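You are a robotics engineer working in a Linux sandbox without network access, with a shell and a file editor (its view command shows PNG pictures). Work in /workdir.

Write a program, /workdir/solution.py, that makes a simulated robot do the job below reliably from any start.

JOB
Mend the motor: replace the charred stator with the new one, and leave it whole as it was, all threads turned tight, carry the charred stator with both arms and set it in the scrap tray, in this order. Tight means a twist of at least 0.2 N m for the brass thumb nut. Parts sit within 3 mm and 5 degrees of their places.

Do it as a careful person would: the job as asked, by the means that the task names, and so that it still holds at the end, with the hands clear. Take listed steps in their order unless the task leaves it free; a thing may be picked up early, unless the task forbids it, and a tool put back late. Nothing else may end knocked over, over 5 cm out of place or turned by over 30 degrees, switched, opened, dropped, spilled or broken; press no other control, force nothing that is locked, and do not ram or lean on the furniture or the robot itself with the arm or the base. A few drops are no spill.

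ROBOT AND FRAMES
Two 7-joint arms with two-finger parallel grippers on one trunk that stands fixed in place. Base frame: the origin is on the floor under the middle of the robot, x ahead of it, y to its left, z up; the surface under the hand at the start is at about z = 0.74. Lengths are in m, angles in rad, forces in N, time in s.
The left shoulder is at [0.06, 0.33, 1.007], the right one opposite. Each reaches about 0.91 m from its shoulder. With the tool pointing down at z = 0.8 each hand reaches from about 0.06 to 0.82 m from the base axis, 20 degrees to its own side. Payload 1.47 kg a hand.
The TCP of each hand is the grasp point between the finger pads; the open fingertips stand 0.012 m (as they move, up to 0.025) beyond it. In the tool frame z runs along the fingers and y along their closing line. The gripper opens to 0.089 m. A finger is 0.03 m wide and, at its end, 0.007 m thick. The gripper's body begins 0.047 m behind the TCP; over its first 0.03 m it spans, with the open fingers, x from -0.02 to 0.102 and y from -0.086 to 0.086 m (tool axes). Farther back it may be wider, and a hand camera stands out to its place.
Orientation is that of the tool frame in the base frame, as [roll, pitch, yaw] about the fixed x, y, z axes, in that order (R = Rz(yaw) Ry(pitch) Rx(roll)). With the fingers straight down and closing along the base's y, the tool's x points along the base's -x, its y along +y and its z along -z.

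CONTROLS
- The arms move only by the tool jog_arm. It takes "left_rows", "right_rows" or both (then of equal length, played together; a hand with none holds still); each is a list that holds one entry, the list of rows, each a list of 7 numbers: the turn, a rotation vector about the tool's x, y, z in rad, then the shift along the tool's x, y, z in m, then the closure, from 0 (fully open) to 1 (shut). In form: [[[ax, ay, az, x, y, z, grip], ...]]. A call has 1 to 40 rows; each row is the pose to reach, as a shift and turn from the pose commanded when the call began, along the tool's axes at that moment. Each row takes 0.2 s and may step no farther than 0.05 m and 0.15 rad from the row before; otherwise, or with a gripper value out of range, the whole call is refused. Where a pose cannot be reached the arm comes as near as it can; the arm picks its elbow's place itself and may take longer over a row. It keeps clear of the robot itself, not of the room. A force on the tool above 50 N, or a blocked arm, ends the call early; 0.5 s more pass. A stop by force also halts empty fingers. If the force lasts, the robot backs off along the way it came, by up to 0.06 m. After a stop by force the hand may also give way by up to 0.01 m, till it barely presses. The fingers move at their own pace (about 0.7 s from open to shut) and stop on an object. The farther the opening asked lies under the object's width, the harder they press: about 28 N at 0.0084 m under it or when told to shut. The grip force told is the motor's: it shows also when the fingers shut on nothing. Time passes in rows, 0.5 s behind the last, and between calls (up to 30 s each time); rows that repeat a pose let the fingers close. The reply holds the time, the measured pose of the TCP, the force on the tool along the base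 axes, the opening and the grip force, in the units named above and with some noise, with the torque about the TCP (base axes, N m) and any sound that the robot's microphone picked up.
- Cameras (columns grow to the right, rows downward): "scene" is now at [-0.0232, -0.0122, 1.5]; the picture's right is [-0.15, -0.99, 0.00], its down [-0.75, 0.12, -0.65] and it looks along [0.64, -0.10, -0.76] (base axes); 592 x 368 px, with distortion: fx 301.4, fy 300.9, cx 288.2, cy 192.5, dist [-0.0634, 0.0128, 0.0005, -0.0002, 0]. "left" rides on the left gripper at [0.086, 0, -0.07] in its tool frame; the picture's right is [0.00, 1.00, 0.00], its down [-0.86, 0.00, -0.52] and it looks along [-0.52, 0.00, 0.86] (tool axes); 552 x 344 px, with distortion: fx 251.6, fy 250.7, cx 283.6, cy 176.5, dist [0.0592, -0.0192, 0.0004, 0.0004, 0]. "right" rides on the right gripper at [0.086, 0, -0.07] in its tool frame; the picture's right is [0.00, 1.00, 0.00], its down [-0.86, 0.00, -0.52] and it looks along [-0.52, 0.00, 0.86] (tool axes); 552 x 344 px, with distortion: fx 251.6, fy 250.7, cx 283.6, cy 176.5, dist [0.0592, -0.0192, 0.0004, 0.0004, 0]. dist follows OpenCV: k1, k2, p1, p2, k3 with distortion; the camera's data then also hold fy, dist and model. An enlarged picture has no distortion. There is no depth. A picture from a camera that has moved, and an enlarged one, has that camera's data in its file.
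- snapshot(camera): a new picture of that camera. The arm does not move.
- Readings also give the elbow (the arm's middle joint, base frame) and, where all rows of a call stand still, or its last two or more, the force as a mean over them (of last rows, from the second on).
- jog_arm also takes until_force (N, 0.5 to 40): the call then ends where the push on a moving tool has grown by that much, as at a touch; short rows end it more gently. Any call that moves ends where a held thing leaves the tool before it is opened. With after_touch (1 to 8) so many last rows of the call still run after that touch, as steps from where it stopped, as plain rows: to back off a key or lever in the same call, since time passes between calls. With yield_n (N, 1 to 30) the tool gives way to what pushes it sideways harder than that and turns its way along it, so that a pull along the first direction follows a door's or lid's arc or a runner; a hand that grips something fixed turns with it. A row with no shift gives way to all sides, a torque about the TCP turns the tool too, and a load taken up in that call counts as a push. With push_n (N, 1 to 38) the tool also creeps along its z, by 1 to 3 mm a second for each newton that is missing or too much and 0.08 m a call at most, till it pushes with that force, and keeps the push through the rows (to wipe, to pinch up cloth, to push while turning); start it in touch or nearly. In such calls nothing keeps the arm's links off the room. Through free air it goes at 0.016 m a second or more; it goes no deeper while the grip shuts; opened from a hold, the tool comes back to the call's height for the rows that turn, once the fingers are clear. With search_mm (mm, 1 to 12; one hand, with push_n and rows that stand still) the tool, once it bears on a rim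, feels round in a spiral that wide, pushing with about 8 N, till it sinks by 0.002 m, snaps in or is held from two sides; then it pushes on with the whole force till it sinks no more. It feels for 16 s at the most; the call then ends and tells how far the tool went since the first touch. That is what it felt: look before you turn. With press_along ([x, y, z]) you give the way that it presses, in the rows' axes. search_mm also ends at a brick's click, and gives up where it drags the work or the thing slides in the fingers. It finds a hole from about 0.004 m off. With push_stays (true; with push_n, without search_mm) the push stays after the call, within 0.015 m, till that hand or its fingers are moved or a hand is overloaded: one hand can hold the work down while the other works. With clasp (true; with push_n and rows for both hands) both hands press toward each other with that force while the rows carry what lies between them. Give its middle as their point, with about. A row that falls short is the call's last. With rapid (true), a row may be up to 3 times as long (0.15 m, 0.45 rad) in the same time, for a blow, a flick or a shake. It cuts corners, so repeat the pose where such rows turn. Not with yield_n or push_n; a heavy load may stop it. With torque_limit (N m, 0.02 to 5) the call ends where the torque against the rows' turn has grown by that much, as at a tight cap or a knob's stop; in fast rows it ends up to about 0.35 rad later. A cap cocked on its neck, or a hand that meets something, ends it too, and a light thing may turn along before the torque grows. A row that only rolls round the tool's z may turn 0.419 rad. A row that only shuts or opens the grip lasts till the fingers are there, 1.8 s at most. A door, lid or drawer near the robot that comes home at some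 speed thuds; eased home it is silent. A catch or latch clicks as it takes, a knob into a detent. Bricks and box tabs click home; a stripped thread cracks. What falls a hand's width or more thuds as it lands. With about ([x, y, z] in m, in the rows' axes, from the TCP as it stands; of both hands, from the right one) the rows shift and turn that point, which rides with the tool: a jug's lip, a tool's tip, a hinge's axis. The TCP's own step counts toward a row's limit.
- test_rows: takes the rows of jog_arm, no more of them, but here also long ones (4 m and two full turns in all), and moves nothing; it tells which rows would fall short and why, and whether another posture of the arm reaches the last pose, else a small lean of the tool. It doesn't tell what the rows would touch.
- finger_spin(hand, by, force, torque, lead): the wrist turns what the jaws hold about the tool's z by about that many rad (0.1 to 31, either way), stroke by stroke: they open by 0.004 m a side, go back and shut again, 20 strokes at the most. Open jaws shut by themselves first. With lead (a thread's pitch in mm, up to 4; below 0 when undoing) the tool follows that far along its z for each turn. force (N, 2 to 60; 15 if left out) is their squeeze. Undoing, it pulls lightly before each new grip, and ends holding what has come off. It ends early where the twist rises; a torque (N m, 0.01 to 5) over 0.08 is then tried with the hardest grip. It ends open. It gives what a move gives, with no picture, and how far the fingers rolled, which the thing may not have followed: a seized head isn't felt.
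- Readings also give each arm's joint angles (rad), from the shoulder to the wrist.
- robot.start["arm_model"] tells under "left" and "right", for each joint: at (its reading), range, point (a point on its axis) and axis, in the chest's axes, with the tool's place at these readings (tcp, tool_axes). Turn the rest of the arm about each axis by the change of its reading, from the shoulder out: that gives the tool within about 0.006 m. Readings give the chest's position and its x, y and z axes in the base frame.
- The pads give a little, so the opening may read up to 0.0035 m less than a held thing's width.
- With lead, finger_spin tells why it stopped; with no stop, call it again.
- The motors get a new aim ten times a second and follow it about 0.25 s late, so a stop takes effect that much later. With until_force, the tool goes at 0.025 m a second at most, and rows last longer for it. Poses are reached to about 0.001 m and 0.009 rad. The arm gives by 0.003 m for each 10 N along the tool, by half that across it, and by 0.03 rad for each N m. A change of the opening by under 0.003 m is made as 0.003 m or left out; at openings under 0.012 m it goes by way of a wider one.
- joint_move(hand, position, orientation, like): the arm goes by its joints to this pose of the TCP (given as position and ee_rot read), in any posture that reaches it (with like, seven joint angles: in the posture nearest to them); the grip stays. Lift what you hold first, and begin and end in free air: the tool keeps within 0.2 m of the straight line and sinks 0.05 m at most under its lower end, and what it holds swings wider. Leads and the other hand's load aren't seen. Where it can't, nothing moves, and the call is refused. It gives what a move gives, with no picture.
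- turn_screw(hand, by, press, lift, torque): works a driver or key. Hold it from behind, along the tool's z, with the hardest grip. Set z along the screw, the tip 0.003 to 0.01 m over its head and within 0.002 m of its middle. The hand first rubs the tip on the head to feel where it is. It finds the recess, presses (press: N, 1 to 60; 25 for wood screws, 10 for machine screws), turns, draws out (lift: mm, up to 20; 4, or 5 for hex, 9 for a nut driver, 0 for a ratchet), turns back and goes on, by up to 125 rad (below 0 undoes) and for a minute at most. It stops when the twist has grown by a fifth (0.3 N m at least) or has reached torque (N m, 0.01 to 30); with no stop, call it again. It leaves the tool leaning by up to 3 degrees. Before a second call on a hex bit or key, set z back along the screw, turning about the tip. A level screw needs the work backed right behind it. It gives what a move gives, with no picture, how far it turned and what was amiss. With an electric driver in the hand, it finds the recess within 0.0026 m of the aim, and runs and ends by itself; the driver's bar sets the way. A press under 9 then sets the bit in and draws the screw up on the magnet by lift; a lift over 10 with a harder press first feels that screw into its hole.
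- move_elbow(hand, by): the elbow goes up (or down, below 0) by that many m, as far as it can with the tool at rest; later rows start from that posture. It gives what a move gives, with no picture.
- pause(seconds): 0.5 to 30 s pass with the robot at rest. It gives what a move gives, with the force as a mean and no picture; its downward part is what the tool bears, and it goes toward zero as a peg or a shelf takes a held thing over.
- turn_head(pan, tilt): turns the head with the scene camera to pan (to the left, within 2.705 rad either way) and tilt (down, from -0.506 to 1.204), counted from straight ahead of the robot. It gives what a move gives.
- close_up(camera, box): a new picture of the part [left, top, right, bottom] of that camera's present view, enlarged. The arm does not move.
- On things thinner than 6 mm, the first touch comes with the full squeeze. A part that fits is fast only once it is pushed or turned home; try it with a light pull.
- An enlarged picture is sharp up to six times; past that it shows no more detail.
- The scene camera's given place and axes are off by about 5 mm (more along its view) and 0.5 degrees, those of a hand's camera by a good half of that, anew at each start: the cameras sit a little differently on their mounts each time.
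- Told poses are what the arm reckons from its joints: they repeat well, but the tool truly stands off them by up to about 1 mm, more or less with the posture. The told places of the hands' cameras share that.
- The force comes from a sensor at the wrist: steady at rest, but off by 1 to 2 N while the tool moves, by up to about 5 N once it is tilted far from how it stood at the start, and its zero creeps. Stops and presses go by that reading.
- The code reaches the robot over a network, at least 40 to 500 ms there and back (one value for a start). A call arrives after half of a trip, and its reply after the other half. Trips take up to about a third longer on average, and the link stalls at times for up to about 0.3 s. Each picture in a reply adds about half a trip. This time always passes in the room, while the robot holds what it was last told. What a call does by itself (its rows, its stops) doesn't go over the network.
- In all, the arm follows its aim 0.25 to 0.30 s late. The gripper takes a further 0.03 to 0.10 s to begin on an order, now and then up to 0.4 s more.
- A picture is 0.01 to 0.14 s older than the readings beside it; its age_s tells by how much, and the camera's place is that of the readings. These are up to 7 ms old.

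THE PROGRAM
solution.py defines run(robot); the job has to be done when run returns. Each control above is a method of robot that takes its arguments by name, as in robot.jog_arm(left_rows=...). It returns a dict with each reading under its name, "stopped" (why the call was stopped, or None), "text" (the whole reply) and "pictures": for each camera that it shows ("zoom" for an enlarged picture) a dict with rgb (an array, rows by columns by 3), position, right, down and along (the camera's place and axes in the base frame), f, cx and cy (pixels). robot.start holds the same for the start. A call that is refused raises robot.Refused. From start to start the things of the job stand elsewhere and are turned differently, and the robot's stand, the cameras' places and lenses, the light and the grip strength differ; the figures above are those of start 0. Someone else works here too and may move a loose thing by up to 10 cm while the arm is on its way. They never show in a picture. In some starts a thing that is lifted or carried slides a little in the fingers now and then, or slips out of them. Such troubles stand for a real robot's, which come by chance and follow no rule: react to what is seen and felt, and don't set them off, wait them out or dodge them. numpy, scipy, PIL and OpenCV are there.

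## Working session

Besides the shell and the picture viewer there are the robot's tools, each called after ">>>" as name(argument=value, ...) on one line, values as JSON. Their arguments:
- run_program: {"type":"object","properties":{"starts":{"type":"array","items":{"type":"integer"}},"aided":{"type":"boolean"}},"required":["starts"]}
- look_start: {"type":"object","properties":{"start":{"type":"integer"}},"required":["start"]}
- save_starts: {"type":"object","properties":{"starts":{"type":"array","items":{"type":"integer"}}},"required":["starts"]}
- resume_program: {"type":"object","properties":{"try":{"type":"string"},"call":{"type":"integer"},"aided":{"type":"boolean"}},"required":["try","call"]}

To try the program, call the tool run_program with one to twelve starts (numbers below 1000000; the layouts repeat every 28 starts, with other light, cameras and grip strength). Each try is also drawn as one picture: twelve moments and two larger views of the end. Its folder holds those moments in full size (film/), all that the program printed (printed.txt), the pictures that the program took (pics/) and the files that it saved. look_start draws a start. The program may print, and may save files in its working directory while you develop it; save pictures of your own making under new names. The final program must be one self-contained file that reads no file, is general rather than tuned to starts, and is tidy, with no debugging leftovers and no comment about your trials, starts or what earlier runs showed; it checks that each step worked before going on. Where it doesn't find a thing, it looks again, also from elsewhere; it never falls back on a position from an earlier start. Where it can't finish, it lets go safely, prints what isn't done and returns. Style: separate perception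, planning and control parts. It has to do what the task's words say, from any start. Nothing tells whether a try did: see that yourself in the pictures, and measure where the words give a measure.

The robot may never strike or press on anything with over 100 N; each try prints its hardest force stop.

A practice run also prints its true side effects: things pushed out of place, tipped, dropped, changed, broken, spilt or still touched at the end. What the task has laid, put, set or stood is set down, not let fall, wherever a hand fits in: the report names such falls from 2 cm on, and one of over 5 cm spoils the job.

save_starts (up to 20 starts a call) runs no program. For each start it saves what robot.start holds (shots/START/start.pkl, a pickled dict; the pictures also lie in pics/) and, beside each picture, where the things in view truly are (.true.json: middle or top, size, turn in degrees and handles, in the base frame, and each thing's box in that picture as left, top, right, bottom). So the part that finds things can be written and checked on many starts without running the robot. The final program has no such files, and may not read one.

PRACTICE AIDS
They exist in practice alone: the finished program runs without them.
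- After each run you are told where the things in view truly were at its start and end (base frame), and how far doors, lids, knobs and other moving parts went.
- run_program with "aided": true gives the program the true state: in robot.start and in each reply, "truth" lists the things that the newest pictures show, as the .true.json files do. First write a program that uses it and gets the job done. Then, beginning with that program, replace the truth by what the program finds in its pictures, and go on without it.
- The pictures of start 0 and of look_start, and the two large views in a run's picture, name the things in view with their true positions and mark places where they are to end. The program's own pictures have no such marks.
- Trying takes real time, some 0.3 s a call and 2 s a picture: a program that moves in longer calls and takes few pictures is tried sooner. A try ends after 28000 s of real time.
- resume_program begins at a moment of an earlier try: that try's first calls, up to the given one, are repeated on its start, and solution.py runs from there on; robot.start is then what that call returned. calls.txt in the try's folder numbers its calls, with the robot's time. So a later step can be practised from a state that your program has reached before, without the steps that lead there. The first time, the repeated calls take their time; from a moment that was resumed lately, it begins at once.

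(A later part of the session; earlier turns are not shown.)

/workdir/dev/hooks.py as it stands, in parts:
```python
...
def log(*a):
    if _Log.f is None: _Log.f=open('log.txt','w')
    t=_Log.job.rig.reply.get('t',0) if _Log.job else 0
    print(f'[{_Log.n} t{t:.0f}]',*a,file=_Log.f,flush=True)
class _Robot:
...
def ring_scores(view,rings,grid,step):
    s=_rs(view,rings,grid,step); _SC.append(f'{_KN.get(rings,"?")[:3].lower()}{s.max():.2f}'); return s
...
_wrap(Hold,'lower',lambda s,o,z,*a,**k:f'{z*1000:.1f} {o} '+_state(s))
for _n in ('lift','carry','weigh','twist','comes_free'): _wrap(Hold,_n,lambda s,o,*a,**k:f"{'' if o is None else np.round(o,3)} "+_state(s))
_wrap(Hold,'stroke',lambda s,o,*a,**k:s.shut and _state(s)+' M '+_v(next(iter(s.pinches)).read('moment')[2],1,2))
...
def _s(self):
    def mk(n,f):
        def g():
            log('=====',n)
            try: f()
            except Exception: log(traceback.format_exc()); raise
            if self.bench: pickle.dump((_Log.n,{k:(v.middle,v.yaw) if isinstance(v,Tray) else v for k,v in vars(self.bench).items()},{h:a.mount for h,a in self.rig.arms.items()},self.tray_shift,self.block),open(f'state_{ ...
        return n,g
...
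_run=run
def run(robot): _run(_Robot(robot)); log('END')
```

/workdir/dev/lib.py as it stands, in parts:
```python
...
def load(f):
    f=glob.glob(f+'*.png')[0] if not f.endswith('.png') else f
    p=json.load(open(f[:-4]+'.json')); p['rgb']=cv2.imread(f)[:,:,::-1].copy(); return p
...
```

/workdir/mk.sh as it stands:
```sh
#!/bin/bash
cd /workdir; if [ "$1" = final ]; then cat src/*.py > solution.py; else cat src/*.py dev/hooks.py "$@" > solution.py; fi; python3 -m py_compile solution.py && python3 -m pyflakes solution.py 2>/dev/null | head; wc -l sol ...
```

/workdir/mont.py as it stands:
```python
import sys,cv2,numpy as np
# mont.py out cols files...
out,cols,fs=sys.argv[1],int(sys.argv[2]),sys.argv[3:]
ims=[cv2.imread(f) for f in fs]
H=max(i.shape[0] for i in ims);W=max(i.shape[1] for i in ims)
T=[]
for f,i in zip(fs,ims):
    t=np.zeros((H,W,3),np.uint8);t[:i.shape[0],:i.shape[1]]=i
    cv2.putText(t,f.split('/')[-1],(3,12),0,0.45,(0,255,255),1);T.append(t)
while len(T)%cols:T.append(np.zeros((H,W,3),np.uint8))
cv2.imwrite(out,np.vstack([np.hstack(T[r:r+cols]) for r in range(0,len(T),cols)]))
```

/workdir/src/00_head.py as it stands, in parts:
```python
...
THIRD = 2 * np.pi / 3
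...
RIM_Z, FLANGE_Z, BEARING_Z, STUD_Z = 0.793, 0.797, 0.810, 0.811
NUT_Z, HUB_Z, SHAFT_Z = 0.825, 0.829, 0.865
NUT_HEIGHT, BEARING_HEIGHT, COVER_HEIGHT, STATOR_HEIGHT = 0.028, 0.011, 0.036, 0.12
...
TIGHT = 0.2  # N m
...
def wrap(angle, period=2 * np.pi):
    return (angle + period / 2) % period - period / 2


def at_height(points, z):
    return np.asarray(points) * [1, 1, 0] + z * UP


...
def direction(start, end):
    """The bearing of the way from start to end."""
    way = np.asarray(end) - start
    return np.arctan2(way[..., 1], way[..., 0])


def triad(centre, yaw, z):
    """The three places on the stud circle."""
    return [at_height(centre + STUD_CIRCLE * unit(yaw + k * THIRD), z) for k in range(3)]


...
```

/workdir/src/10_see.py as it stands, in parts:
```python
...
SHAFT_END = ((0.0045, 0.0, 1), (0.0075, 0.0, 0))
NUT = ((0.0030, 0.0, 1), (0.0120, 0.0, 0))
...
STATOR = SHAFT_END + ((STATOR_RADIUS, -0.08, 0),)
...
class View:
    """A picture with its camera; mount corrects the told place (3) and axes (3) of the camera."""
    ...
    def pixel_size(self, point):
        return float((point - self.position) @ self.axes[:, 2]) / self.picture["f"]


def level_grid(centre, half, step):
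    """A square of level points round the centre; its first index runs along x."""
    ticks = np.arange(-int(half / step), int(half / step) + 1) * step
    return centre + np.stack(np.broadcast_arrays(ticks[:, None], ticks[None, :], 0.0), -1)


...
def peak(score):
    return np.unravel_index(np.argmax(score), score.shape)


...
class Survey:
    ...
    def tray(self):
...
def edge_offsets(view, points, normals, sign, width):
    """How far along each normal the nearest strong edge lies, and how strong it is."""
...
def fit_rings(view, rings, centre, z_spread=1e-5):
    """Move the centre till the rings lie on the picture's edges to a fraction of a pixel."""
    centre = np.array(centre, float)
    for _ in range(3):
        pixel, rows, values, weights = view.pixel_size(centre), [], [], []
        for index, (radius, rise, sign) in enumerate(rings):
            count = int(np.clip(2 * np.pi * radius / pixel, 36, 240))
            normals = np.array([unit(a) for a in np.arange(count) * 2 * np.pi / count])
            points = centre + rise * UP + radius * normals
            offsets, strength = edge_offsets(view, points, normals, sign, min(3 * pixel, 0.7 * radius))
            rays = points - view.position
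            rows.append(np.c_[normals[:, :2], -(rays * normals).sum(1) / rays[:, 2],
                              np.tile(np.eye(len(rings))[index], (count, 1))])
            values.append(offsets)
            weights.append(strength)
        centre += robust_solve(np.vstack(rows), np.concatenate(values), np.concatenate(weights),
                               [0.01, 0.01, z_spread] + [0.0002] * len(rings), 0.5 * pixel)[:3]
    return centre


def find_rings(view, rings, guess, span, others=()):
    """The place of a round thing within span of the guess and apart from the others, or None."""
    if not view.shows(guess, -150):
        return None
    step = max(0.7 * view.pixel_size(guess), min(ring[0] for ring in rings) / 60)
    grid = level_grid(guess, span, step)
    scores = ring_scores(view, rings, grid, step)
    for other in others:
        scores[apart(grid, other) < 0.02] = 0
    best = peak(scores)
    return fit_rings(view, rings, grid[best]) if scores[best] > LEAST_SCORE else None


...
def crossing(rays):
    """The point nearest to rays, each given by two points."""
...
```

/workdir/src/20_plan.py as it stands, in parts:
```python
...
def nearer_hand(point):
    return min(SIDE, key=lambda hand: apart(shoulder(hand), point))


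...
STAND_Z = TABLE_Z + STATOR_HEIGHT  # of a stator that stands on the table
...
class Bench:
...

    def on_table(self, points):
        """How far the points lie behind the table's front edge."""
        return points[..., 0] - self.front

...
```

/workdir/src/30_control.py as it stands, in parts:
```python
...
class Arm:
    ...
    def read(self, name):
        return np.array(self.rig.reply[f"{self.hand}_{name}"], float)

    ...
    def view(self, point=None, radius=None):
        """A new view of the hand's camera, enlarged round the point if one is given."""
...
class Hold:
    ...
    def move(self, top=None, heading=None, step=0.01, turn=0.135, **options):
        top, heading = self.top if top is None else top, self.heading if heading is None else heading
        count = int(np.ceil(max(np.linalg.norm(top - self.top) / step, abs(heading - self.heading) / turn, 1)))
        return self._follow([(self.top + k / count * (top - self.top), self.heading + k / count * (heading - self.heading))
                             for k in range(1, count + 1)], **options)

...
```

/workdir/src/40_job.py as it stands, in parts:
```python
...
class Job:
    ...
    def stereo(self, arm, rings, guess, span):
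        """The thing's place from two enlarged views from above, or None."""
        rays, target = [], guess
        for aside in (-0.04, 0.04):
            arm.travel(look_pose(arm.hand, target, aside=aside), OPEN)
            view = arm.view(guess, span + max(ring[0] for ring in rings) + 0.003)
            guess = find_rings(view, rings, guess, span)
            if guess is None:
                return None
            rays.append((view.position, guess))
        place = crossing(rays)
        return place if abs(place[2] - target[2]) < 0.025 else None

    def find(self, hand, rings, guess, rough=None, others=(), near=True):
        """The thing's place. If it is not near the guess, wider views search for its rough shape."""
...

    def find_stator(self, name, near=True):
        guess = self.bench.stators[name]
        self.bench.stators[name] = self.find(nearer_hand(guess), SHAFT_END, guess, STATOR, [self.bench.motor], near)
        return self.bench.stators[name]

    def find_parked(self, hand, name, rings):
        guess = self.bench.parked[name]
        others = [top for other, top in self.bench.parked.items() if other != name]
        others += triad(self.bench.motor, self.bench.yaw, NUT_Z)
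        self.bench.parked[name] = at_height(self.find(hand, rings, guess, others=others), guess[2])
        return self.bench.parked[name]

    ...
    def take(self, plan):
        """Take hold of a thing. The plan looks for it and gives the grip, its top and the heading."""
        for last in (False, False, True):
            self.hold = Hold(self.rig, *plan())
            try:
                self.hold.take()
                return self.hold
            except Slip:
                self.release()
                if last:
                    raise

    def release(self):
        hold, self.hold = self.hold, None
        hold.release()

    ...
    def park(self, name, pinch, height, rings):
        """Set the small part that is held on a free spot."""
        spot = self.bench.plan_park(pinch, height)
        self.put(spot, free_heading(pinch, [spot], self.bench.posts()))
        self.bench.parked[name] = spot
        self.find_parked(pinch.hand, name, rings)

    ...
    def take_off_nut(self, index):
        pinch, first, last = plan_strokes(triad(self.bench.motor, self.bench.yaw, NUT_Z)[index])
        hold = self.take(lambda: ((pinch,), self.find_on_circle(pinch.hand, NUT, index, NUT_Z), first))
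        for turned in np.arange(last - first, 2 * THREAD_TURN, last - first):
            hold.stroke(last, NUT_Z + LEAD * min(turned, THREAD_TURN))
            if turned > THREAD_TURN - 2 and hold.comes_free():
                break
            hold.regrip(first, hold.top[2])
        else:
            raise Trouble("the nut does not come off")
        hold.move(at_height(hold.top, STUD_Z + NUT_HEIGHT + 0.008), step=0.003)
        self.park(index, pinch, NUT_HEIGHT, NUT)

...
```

```bash
cd /workdir && python3 - <<'E'
p='dev/hooks.py'; s=open(p).read()
s=s.replace("np.round(o,3)","np.round(float(o),3)")
s=s.replace("def run(robot): _run(_Robot(robot)); log('END')","""def run(robot):
    try: _run(_Robot(robot))
    except Exception as e: log(traceback.format_exc()); print('EXC',repr(e)[:100])
    log('END')""")
s=s.replace("            try: f()\n            except Exception: log(traceback.format_exc()); raise\n","            f()\n")
open(p,'w').write(s)
E
for s in 14 5; do echo == $s; sed -n '/take off nut 1/,$p' runs/021_start$s/log.txt | grep -a -E "^\[" | cut -c1-150 | head -32; done
```

```text
== 14
[63 t120] ===== take off nut 1
[68 t132] stereo r NUT 741.2 -30.3 826.5 off -1.0 -0.1 1.5 ~brass thu d -1.8 -0.3 z0.811 yaw -90.0 tilt 0 | nut0.54 nut0.47
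[76 t147] take top 741.2 -30.3 825.0 h -0.44 F 0.7 0.5 -0.0 r: e 0.1 0.3 -0.0 F 1.0 0.8 0.3 w 24.5 g 28 tare 0.3 0.2 0.3 lean 0.30 J 0.9 1.2 -0.9 0.9 
[77 t151] stroke top 741.2 -30.3 825.3 h 1.26 F 3.7 1.2 -0.2 r: e 0.5 -0.3 0.3 F 4.0 1.4 0.1 w 23.9 g 28 M -0.04
[82 t161] stroke top 741.4 -30.4 825.5 h 1.26 F -1.2 -2.6 -0.5 r: e 0.1 -0.5 -0.3 F -0.9 -2.4 -0.2 w 24.8 g 28 M -0.02
[87 t172] stroke top 741.5 -30.3 825.8 h 1.26 F 2.9 0.8 -0.2 r: e 0.2 -0.2 0.2 F 3.2 1.0 0.1 w 24.8 g 28 M -0.02
[92 t183] stroke top 741.6 -30.3 826.1 h 1.26 F 3.3 1.4 0.1 r: e 0.2 -0.1 -0.1 F 3.6 1.6 0.4 w 23.9 g 28 M -0.03
[97 t194] stroke top 741.7 -30.3 826.4 h 1.26 F 0.8 -0.0 0.1 r: e 0.2 -0.3 0.0 F 1.1 0.2 0.4 w 24.5 g 28 M 0.03
[102 t204] stroke top 741.7 -30.4 826.6 h 1.26 F 0.1 0.1 -0.0 r: e -0.1 -0.3 0.4 F 0.4 0.3 0.3 w 24.8 g 28 M 0.03
[107 t215] stroke top 741.7 -30.4 826.9 h 1.26 F -0.3 -0.5 -0.2 r: e 0.1 -0.7 0.2 F 0.0 -0.3 0.1 w 24.5 g 28 M 0.02
[112 t226] stroke top 741.8 -30.5 827.2 h 1.26 F 3.3 1.0 -0.2 r: e 0.1 -0.4 0.2 F 3.6 1.2 0.1 w 23.9 g 28 M -0.03
[117 t237] stroke top 741.8 -30.6 827.4 h 1.26 F -0.1 -1.4 -0.1 r: e 0.0 -0.7 0.2 F 0.2 -1.2 0.2 w 24.8 g 28 M 0.01
[122 t248] stroke top 741.8 -30.8 827.7 h 1.26 F 0.2 0.3 0.3 r: e -0.1 -0.6 0.2 F 0.5 0.5 0.6 w 24.8 g 28 M 0.00
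[127 t259] stroke top 741.8 -30.9 828.0 h 1.26 F 2.2 -2.0 -0.3 r: e -0.1 -1.1 0.6 F 2.5 -1.8 0.0 w 23.9 g 28 M -0.02
[132 t270] stroke top 741.8 -31.0 828.2 h 1.26 F 3.7 0.6 0.1 r: e -0.1 -0.9 -0.1 F 4.0 0.8 0.4 w 24.8 g 28 M -0.03
[137 t280] stroke top 741.8 -31.1 828.5 h 1.26 F 4.8 2.2 -0.1 r: e 0.1 -0.7 0.1 F 5.1 2.4 0.2 w 24.8 g 28 M -0.02
[142 t291] stroke top 741.8 -31.3 828.8 h 1.26 F 3.6 -0.6 -0.2 r: e -0.1 -1.1 -0.1 F 3.9 -0.4 0.1 w 23.9 g 28 M -0.02
[147 t302] stroke top 741.8 -31.5 829.1 h 1.26 F 3.9 1.3 0.1 r: e -0.1 -0.8 0.2 F 4.2 1.5 0.4 w 24.5 g 28 M -0.02
[152 t314] stroke top 741.7 -31.7 829.3 h 1.26 F 4.6 1.1 0.2 r: e 0.0 -1.2 0.5 F 4.9 1.3 0.5 w 24.8 g 28 M -0.04
[157 t325] stroke top 741.8 -31.9 829.6 h 1.26 F 3.1 -0.4 0.2 r: e -0.5 -1.6 0.1 F 3.4 -0.2 0.5 w 23.9 g 28 M -0.02
[162 t335] stroke top 741.7 -32.1 829.9 h 1.26 F 4.1 0.1 -0.1 r: e -0.1 -1.2 0.3 F 4.4 0.3 0.2 w 24.5 g 28 M -0.03
[167 t347] stroke top 741.7 -32.3 830.1 h 1.26 F 2.4 -1.9 -0.0 r: e -0.2 -1.3 0.3 F 2.7 -1.7 0.3 w 24.8 g 28 M -0.04
[172 t358] stroke top 741.6 -32.5 830.4 h 1.26 F 2.9 -1.6 0.2 r: e -0.2 -1.5 0.2 F 3.2 -1.4 0.5 w 24.5 g 28 M -0.02
[177 t369] stroke top 741.6 -32.6 830.7 h 1.26 F 4.3 1.4 -0.0 r: e 0.1 -0.9 0.6 F 4.6 1.6 0.3 w 23.9 g 28 M -0.04
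[182 t380] stroke top 741.7 -32.8 831.0 h 1.26 F 3.7 1.1 0.1 r: e -0.2 -1.2 0.2 F 4.0 1.3 0.4 w 24.8 g 28 M -0.04
[187 t392] stroke top 741.6 -33.0 831.2 h 1.26 F 2.2 0.4 0.1 r: e -0.7 -1.5 0.2 F 2.5 0.6 0.4 w 24.8 g 28 M 0.01
[188 t394] Traceback (most recent call last):
== 5
[64 t128] ===== take off nut 1
[69 t141] stereo r NUT 740.8 -79.9 822.1 off -2.7 1.5 -2.9 ~brass thu d -1.2 0.1 z0.811 yaw -90.0 tilt 0 | nut0.43 nut0.36
[79 t160] take top 740.8 -79.9 825.0 h -0.55 F 0.3 0.2 -0.0 r: e -0.2 -0.0 -0.3 F 0.7 0.2 -0.3 w 25.0 g 28 tare 0.4 0.1 -0.3 lean 0.20 J 0.6 1.0 -0.4 
[80 t164] stroke top 740.8 -79.9 825.3 h 1.25 F 2.6 -2.5 0.3 r: e 0.4 -1.5 0.2 F 3.0 -2.4 0.0 w 25.0 g 28 M -0.01
[85 t175] stroke top 741.0 -80.2 825.6 h 1.25 F 2.1 -2.2 0.2 r: e 0.4 -1.2 0.5 F 2.5 -2.1 -0.1 w 24.3 g 28 M 0.00
[90 t187] stroke top 741.1 -80.3 825.9 h 1.25 F -1.2 -3.1 -0.0 r: e 0.3 -0.7 -0.0 F -0.8 -3.0 -0.3 w 24.0 g 28 M -0.02
[95 t199] stroke top 741.3 -80.4 826.1 h 1.25 F -1.4 -2.9 0.1 r: e 0.3 -0.8 0.5 F -1.0 -2.8 -0.2 w 24.0 g 28 M -0.01
[100 t210] stroke top 741.5 -80.4 826.4 h 1.25 F -1.1 -3.2 0.1 r: e 0.1 -0.9 0.4 F -0.7 -3.1 -0.2 w 24.3 g 28 M 0.00
[105 t222] stroke top 741.6 -80.4 826.7 h 1.25 F -0.9 -1.0 0.1 r: e 0.1 -0.0 0.5 F -0.5 -0.9 -0.2 w 25.0 g 28 M 0.04
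[110 t234] stroke top 741.6 -80.4 827.0 h 1.25 F -0.5 -1.4 1.5 r: e 0.2 -0.1 0.7 F -0.1 -1.3 1.2 w 25.0 g 28 M 0.05
[115 t246] stroke top 741.7 -80.4 827.3 h 1.25 F -1.1 -1.7 1.8 r: e 0.2 -0.3 0.6 F -0.7 -1.6 1.5 w 25.0 g 28 M 0.03
[120 t258] stroke top 741.8 -80.5 827.6 h 1.25 F -1.1 -2.9 0.5 r: e -0.1 -0.2 0.4 F -0.7 -2.8 0.2 w 25.0 g 28 M -0.01
[125 t269] stroke top 741.8 -80.4 827.9 h 1.25 F -1.4 -2.7 0.3 r: e -0.0 -0.6 0.2 F -1.0 -2.6 0.0 w 24.0 g 28 M 0.01
[130 t281] stroke top 741.9 -80.4 828.2 h 1.25 F -0.5 -1.4 0.2 r: e 0.2 -0.0 0.5 F -0.1 -1.3 -0.1 w 24.0 g 28 M 0.04
[135 t292] stroke top 741.9 -80.3 828.4 h 1.25 F -0.7 -1.0 0.3 r: e 0.1 0.3 0.1 F -0.3 -0.9 0.0 w 24.3 g 27 M 0.03
[140 t304] stroke top 742.0 -80.3 828.7 h 1.25 F -1.6 -3.0 0.6 r: e 0.2 0.1 0.4 F -1.2 -2.9 0.3 w 25.0 g 28 M 0.02
[145 t316] stroke top 742.1 -80.2 829.0 h 1.25 F -2.2 -3.9 1.2 r: e 0.1 0.2 0.4 F -1.8 -3.8 0.9 w 25.0 g 28 M 0.00
[150 t327] stroke top 742.1 -80.1 829.3 h 1.25 F -0.9 -1.8 0.5 r: e -0.1 0.4 -0.1 F -0.5 -1.7 0.2 w 25.0 g 28 M 0.04
[155 t339] stroke top 742.1 -80.0 829.6 h 1.25 F -1.5 -3.5 0.6 r: e 0.0 -0.0 0.1 F -1.1 -3.4 0.3 w 25.0 g 27 M 0.00
[160 t350] stroke top 742.2 -79.8 829.9 h 1.25 F -0.2 -1.5 0.6 r: e 0.1 0.5 -0.2 F 0.2 -1.4 0.3 w 24.0 g 28 M 0.02
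[165 t362] stroke top 742.3 -79.7 830.2 h 1.25 F -2.1 -3.2 0.7 r: e -0.2 -0.1 0.1 F -1.7 -3.1 0.4 w 24.0 g 28 M -0.01
[170 t374] stroke top 742.3 -79.6 830.4 h 1.25 F -1.0 -1.4 0.6 r: e 0.2 0.7 -0.2 F -0.6 -1.3 0.3 w 24.0 g 28 M 0.01
[175 t386] stroke top 742.4 -79.4 830.7 h 1.25 F -0.4 -1.8 0.5 r: e 0.1 0.8 -0.3 F 0.0 -1.7 0.2 w 24.0 g 28 M 0.05
[180 t398] stroke top 742.5 -79.3 831.0 h 1.25 F 0.0 -0.6 1.7 r: e 0.4 1.7 0.5 F 0.4 -0.5 1.4 w 24.0 g 28 M 0.02
[185 t409] stroke top 742.5 -79.1 831.3 h 1.25 F -0.5 -1.3 0.2 r: e -0.1 0.6 0.0 F -0.1 -1.2 -0.1 w 24.3 g 28 M 0.02
[186 t412] Traceback (most recent call last):
```

```bash
cd /workdir && python3 - <<'E'
p='src/40_job.py'; s=open(p).read()
s=s.replace("""        place = crossing(rays)
        return place if abs(place[2] - target[2]) < 0.025 else None
""","""        place = at_height(np.mean([point for _, point in rays], 0), crossing(rays)[2])
        return place if abs(place[2] - target[2]) < 0.025 else None
""")
s=s.replace("""        hold.move(at_height(hold.top, STUD_Z + NUT_HEIGHT + 0.008), step=0.003)
        self.park(""","""        self.bench.note_stud(hold.top)
        hold.move(at_height(hold.top, STUD_Z + NUT_HEIGHT + 0.008), step=0.003)
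        self.park(""")
s=s.replace("""        self.release()
        if twist < TIGHT:""","""        self.bench.note_stud(hold.top)
        self.release()
        if twist < TIGHT:""")
open(p,'w').write(s)
p='src/20_plan.py'; s=open(p).read()
s=s.replace('''    def on_table(self, points):''','''    def note_stud(self, place):
        """The motor stands loose, and work on a nut may turn it a little."""
        self.yaw += wrap(direction(self.motor, place) - self.yaw, THIRD)

    def on_table(self, points):''')
open(p,'w').write(s)
E
./mk.sh; ls runs/021_start5/pics | tail -8
```

```text
1521 solution.py
079_left.json
079_left.png
081_left.json
081_left.png
085_zoom.json
085_zoom.png
088_zoom.json
088_zoom.png
```

```bash
cd /workdir && python3 - <<'E'
p='src/40_job.py'; s=open(p).read()
old=s[s.index("    def find_stator(self"):s.index("    def find_parked(")]
new='''    def find_stator(self, name, near=True):
        """The top of a stator that stands on the table, on its block or in the tray."""
        guess = self.bench.stators[name]
        place = self.find(nearer_hand(guess), SHAFT_END, guess, STATOR, [self.bench.motor], near)
        z = min((guess[2], STAND_Z), key=lambda height: abs(place[2] - height))
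        self.bench.stators[name] = at_height(place, z)
        return self.bench.stators[name]

'''
s=s.replace(old,new); open(p,'w').write(s)
E
./mk.sh; for s in 5 14 0; do ls runs/021_start$s/pics/*zoom.png | tail -2; done | xargs python3 mont.py /tmp/m.png 2
```

```text
1524 solution.py
```

View /tmp/m.png

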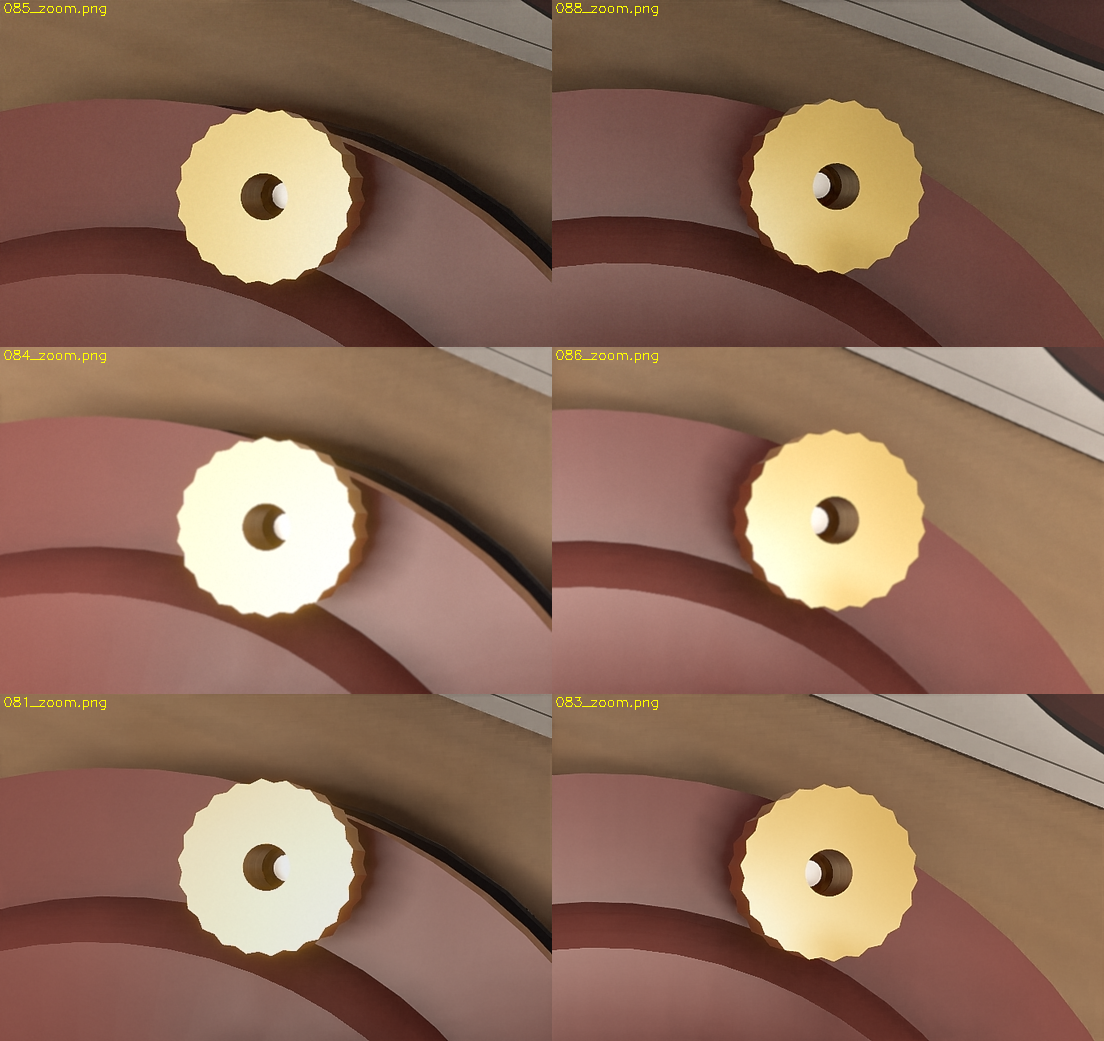

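```bash
cd /workdir && cat dev/lib.py; cat > /tmp/t.py <<'E'
import sys; sys.path.insert(0,'dev')
from lib import *
import glob,pickle
for s in (0,3,5,7,10,14):
    st=pickle.load(open(sorted(glob.glob(f'runs/021_start{s}/state_*.pkl'))[-1],'rb'))
    b=st[1]; nut=triad(b['motor'],b['yaw'],NUT_Z)[0]
    out=[]
    for f in sorted(glob.glob(f'runs/021_start{s}/pics/*zoom.png'))[-2:]:
        v=View(load(f),st[2]['right'])
        row=[]
        for step in (0.7*v.pixel_size(nut),0.0002,0.0003,0.0004):
            for rings in (NUT,((0.0031,0,1),(0.0119,0,0))):
                g=level_grid(nut,.007,step); sc=ring_scores(v,rings,g,step); row.append(f'{sc.max():.2f}')
        p=fit_rings(v,NUT,g[peak(sc)]); q=fit_rings(v,NUT[1:],p); r=fit_rings(v,NUT[:1],p)
        print(s,' '.join(row),np.round((p-nut)[:2]*1e3,2),np.round((q-p)[:2]*1e3,2),np.round((r-p)[:2]*1e3,2),np.round(v.position-nut,3))
E
python3 /tmp/t.py
```

```text
import pickle,glob,json,sys,time
for _f in sorted(glob.glob('src/*.py')): exec(open(_f).read())
np.set_printoptions(precision=4,suppress=True,linewidth=200)
def load(f):
    f=glob.glob(f+'*.png')[0] if not f.endswith('.png') else f
    p=json.load(open(f[:-4]+'.json')); p['rgb']=cv2.imread(f)[:,:,::-1].copy(); return p
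def draw(view,rings,c,half=0.02,size=200):
    step=2*half/size
    im=view.colours(level_grid(np.array(c,float),half+1e-6,step))[:size,:size,::-1].clip(0,255).astype(np.uint8).copy()
    for r,dz,s in rings:
        for a in np.arange(0,6.28,0.2):
            X=c+dz*UP+r*unit(a); d=X-view.position; Y=view.position+d*(c[2]-view.position[2])/d[2]
            i,j=np.round((Y-c)[:2]/step+size/2).astype(int)
            if 0<=i<size and 0<=j<size: im[i,j]=(0,255,0)
    return im
def sheet(ims,cols,out='pics/a.png'):
    ims=list(ims)
    while len(ims)%cols: ims.append(np.zeros_like(ims[0]))
    cv2.imwrite(out,np.vstack([np.hstack(ims[k:k+cols]) for k in range(0,len(ims),cols)]))
0 0.40 0.39 0.58 0.57 0.70 0.68 0.75 0.74 [0.1  0.35] [-0.   -0.02] [ 0.02 -0.  ] [ 0.014 -0.037  0.18 ]
0 0.38 0.37 0.49 0.50 0.65 0.64 0.69 0.69 [ 0.32 -0.38] [-0.    0.02] [-0.01  0.  ] [-0.015  0.037  0.18 ]
3 0.51 0.48 0.64 0.59 0.73 0.69 0.76 0.74 [-0.96  1.95] [-0.02 -0.03] [-0.02 -0.01] [ 0.012 -0.037  0.179]
3 0.44 0.47 0.57 0.54 0.67 0.63 0.71 0.69 [-0.74  1.42] [0.   0.02] [0.01 0.03] [-0.009  0.04   0.18 ]
5 0.43 0.40 0.58 0.57 0.71 0.70 0.76 0.75 [-2.37  0.84] [ 0.02 -0.01] [0.01 0.  ] [ 0.015 -0.038  0.181]
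5 0.36 0.37 0.50 0.54 0.63 0.63 0.68 0.69 [-2.29  0.06] [0.   0.01] [0.01 0.01] [-0.012  0.037  0.181]
7 0.48 0.50 0.64 0.59 0.74 0.70 0.78 0.75 [ 0.6  -0.16] [ 0.   -0.02] [ 0.02 -0.02] [ 0.019 -0.039  0.183]
7 0.42 0.42 0.53 0.53 0.65 0.63 0.69 0.68 [ 0.82 -0.94] [-0.    0.01] [0.   0.02] [-0.012  0.035  0.183]
10 0.43 0.43 0.60 0.58 0.71 0.68 0.73 0.72 [-0.98 -0.34] [-0.02 -0.01] [-0.01  0.01] [ 0.009 -0.04   0.185]
10 0.40 0.42 0.55 0.54 0.68 0.65 0.74 0.72 [-0.89 -0.98] [-0.02  0.03] [-0.    0.01] [-0.008  0.038  0.185]
14 0.54 0.51 0.63 0.58 0.71 0.67 0.76 0.73 [-1.12  0.24] [ 0.01 -0.02] [ 0.02 -0.03] [ 0.016 -0.037  0.178]
14 0.47 0.48 0.58 0.54 0.66 0.62 0.71 0.68 [-0.88 -0.4 ] [-0.02  0.01] [-0.01  0.  ] [-0.016  0.036  0.178]
```

```bash
cd /workdir && python3 - <<'E'
p='src/10_see.py'; s=open(p).read()
s=s.replace("""    step = max(0.7 * view.pixel_size(guess), min(ring[0] for ring in rings) / 60)
""","""    radii = [ring[0] for ring in rings]
    step = max(0.7 * view.pixel_size(guess), min(max(radii) / 30, 0.0004), min(radii) / 60)
""")
s=s.replace("""            offsets, strength = edge_offsets(view, points, normals, sign, min(3 * pixel, 0.7 * radius))
""","""            width = min(max(3 * pixel, 0.05 * min(radius, 0.012)), 0.7 * radius)
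            offsets, strength = edge_offsets(view, points, normals, sign, width)
""")
open(p,'w').write(s)
E
./mk.sh
```

```text
1526 solution.py
```

>>> run_program(starts=[0,7,3,10,5,14], aided=true)

```text
start 0: the program ran to its end; ended at 1301 s after 653 calls; force stops 0; side effects: none; picture: runs/022_start0/film.png
truly, at the start (base frame, m): new stator middle [0.578, -0.356, 0.814], turned -82.0 degrees; maroon top cover middle [0.605, -0.08, 0.811], turned -90.0 degrees; brass thumb nut middle [0.693, -0.08, 0.811], turned -90.0 degrees; brass thumb nut middle [0.561, -0.004, 0.811], turned -90.0 degrees; brass thumb nut middle [0.561, -0.156, 0.811], turned -90.0 degrees; charred stator middle [0.605, -0.08, 0.805], turned -90.0 degrees; scrap top [0.59, 0.205, 0.744], turned -94.0 degrees; scrap tray middle [0.59, 0.205, 0.757], turned -94.0 degrees; maroon motor housing middle [0.605, -0.08, 0.775], turned -90.0 degrees; round stator block middle [0.578, -0.356, 0.755], turned -82.0 degrees
truly, at the end (base frame, m): new stator middle [0.604, -0.081, 0.805], turned -102.0 degrees; maroon top cover middle [0.604, -0.081, 0.811], turned -89.0 degrees; brass thumb nut middle [0.691, -0.08, 0.811], turned -179.0 degrees; brass thumb nut middle [0.559, -0.006, 0.811], turned -173.0 degrees; brass thumb nut middle [0.452, 0.265, 0.752], turned 143.0 degrees; charred stator middle [0.439, 0.028, 0.8], turned -90.0 degrees; scrap top [0.592, 0.224, 0.744], turned -94.0 degrees; round stator block middle [0.578, -0.356, 0.755], turned -82.0 degrees
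Could not fit and tighten nut 3: a part is nowhere to be seen.
Not done: fit and tighten nut 3, set the charred stator in the tray, put things back.

start 7: the program ran to its end; ended at 1705 s after 1016 calls; force stops 0; side effects: none; picture: runs/022_start7/film.png
truly, at the start (base frame, m): new stator middle [0.648, -0.247, 0.814], turned -73.0 degrees; maroon top cover middle [0.705, -0.03, 0.811], turned -90.0 degrees; brass thumb nut middle [0.793, -0.03, 0.811], turned -90.0 degrees; brass thumb nut middle [0.661, 0.046, 0.811], turned -90.0 degrees; brass thumb nut middle [0.661, -0.106, 0.811], turned -90.0 degrees; charred stator middle [0.705, -0.03, 0.805], turned -90.0 degrees; scrap top [0.734, 0.317, 0.744], turned -103.0 degrees; round stator block middle [0.648, -0.247, 0.755], turned -73.0 degrees; maroon motor housing middle [0.705, -0.03, 0.775], turned -90.0 degrees
truly, at the end (base frame, m): new stator middle [0.709, -0.033, 0.805], turned -110.0 degrees; maroon top cover middle [0.709, -0.033, 0.811], turned -100.0 degrees; brass thumb nut middle [0.795, -0.048, 0.811], turned -90.0 degrees; brass thumb nut middle [0.679, 0.049, 0.811], turned 78.0 degrees; brass thumb nut middle [0.589, -0.125, 0.754], turned 124.0 degrees; charred stator middle [0.548, 0.09, 0.8], turned -90.0 degrees; scrap top [0.694, 0.274, 0.744], turned -103.0 degrees
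Could not fit and tighten nut 3: the right arm did not get to its place.
Not done: fit and tighten nut 3, set the charred stator in the tray, put things back.

start 3: the program ran to its end; ended at 1997 s after 950 calls; force stops 0; side effects: none; picture: runs/022_start3/film.png
truly, at the start (base frame, m): new stator middle [0.718, -0.428, 0.814], turned -92.0 degrees; maroon top cover middle [0.705, -0.13, 0.811], turned -90.0 degrees; brass thumb nut middle [0.793, -0.13, 0.811], turned -90.0 degrees; brass thumb nut middle [0.661, -0.054, 0.811], turned -90.0 degrees; brass thumb nut middle [0.661, -0.206, 0.811], turned -90.0 degrees; charred stator middle [0.705, -0.13, 0.805], turned -90.0 degrees; scrap top [0.769, 0.155, 0.744], turned -105.0 degrees; maroon motor housing middle [0.705, -0.13, 0.775], turned -90.0 degrees; scrap tray middle [0.769, 0.155, 0.757], turned -105.0 degrees
truly, at the end (base frame, m): new stator middle [0.705, -0.13, 0.805], turned -104.0 degrees; maroon top cover middle [0.705, -0.131, 0.811], turned -90.0 degrees; brass thumb nut middle [0.793, -0.13, 0.811], turned -50.0 degrees; brass thumb nut middle [0.661, -0.054, 0.811], turned -178.0 degrees; brass thumb nut middle [0.662, -0.206, 0.811], turned -179.0 degrees; charred stator middle [0.762, 0.135, 0.804], turned -111.0 degrees; scrap top [0.766, 0.155, 0.744], turned -105.0 degrees; drying oven timer dial middle [0.572, 0.659, 1.066], turned to 0.0 degrees (shut 0.0, open 270.0)
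truly, parts that move: drying oven timer dial turns from 0 (shut) to 270 (open) degrees: 0 at the start, 0 to 0 on the way, 0 at the end
The motor is mended and the charred stator is in the scrap tray.

start 10: the program ran to its end; ended at 1052 s after 603 calls; force stops 0; side effects: none; picture: runs/022_start10/film.png
truly, at the start (base frame, m): new stator middle [0.707, -0.435, 0.814], turned -106.0 degrees; maroon top cover middle [0.705, -0.18, 0.811], turned -90.0 degrees; brass thumb nut middle [0.793, -0.18, 0.811], turned -90.0 degrees; brass thumb nut middle [0.661, -0.104, 0.811], turned -90.0 degrees; brass thumb nut middle [0.661, -0.256, 0.811], turned -90.0 degrees; charred stator middle [0.705, -0.18, 0.805], turned -90.0 degrees; scrap top [0.792, 0.249, 0.744], turned -63.0 degrees; maroon motor housing middle [0.705, -0.18, 0.775], turned -90.0 degrees
truly, at the end (base frame, m): new stator middle [0.701, -0.179, 0.805], turned -109.0 degrees; maroon top cover middle [0.702, -0.18, 0.829], turned -85.0 degrees; brass thumb nut middle [0.575, -0.07, 0.754], turned -18.0 degrees; brass thumb nut middle [0.541, -0.109, 0.754], turned 171.0 degrees; brass thumb nut middle [0.565, -0.155, 0.754], turned -168.0 degrees; charred stator middle [0.545, 0.046, 0.8], turned -102.0 degrees; scrap top [0.703, 0.204, 0.744], turned -63.0 degrees; drying oven timer dial middle [0.572, 0.609, 1.066], turned to 0.0 degrees (shut 0.0, open 270.0); round stator block middle [0.591, -0.345, 0.755], turned -106.0 degrees
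truly, parts that move: drying oven timer dial turns from 0 (shut) to 270 (open) degrees: 0 at the start, 0 to 0 on the way, 0 at the end
Could not fit the cover: it does not go in.
Not done: fit the cover, fit and tighten nut 1, fit and tighten nut 2, fit and tighten nut 3, set the charred stator in the tray, put things back.

start 5: the program ran to its end; ended at 1985 s after 909 calls; force stops 0; side effects: none; picture: runs/022_start5/film.png
truly, at the start (base frame, m): new stator middle [0.556, -0.326, 0.814], turned -100.0 degrees; maroon top cover middle [0.655, -0.08, 0.811], turned -90.0 degrees; brass thumb nut middle [0.742, -0.08, 0.811], turned -90.0 degrees; brass thumb nut middle [0.611, -0.004, 0.811], turned -90.0 degrees; brass thumb nut middle [0.611, -0.156, 0.811], turned -90.0 degrees; charred stator middle [0.655, -0.08, 0.805], turned -90.0 degrees; scrap top [0.739, 0.292, 0.744], turned -104.0 degrees; round stator block middle [0.556, -0.326, 0.755], turned -100.0 degrees; maroon motor housing middle [0.655, -0.08, 0.775], turned -90.0 degrees; scrap tray middle [0.739, 0.292, 0.757], turned -104.0 degrees
truly, at the end (base frame, m): new stator middle [0.655, -0.08, 0.805], turned -124.0 degrees; maroon top cover middle [0.655, -0.08, 0.811], turned -90.0 degrees; brass thumb nut middle [0.742, -0.08, 0.811], turned -5.0 degrees; brass thumb nut middle [0.611, -0.004, 0.811], turned -177.0 degrees; brass thumb nut middle [0.611, -0.156, 0.811], turned 164.0 degrees; charred stator middle [0.732, 0.271, 0.804], turned -114.0 degrees; scrap top [0.737, 0.291, 0.744], turned -105.0 degrees; round stator block middle [0.556, -0.326, 0.755], turned -100.0 degrees
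truly, parts that move: drying oven timer dial turns from 0 (shut) to 270 (open) degrees: 0 at the start, 0 to 0 on the way, 0 at the end
The motor is mended and the charred stator is in the scrap tray.

start 14: the program ran to its end; ended at 1128 s after 517 calls; force stops 0; side effects: none; picture: runs/022_start14/film.png
truly, at the start (base frame, m): new stator middle [0.653, -0.239, 0.814], turned -89.0 degrees; maroon top cover middle [0.655, -0.03, 0.811], turned -90.0 degrees; brass thumb nut middle [0.743, -0.03, 0.811], turned -90.0 degrees; brass thumb nut middle [0.611, 0.046, 0.811], turned -90.0 degrees; brass thumb nut middle [0.611, -0.106, 0.811], turned -90.0 degrees; charred stator middle [0.655, -0.03, 0.805], turned -90.0 degrees; scrap top [0.732, 0.294, 0.744], turned -94.0 degrees; round stator block middle [0.653, -0.239, 0.755], turned -89.0 degrees; maroon motor housing middle [0.655, -0.03, 0.775], turned -90.0 degrees
truly, at the end (base frame, m): new stator middle [0.654, -0.031, 0.805], turned -114.0 degrees; maroon top cover middle [0.654, -0.032, 0.811], turned -91.0 degrees; brass thumb nut middle [0.501, 0.227, 0.754], turned 152.0 degrees; brass thumb nut middle [0.499, -0.015, 0.754], turned 162.0 degrees; brass thumb nut middle [0.5, -0.066, 0.754], turned 178.0 degrees; charred stator middle [0.5, 0.106, 0.8], turned -91.0 degrees; scrap top [0.661, 0.299, 0.744], turned -95.0 degrees; scrap tray middle [0.661, 0.299, 0.757], turned -95.0 degrees; maroon motor housing middle [0.654, -0.031, 0.775], turned -91.0 degrees
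Could not fit and tighten nut 1: the right arm did not get to its place.
Not done: fit and tighten nut 1, fit and tighten nut 2, fit and tighten nut 3, set the charred stator in the tray, put things back.
Could not clear the hands: row 1 steps farther than a row can; nothing moved.
```

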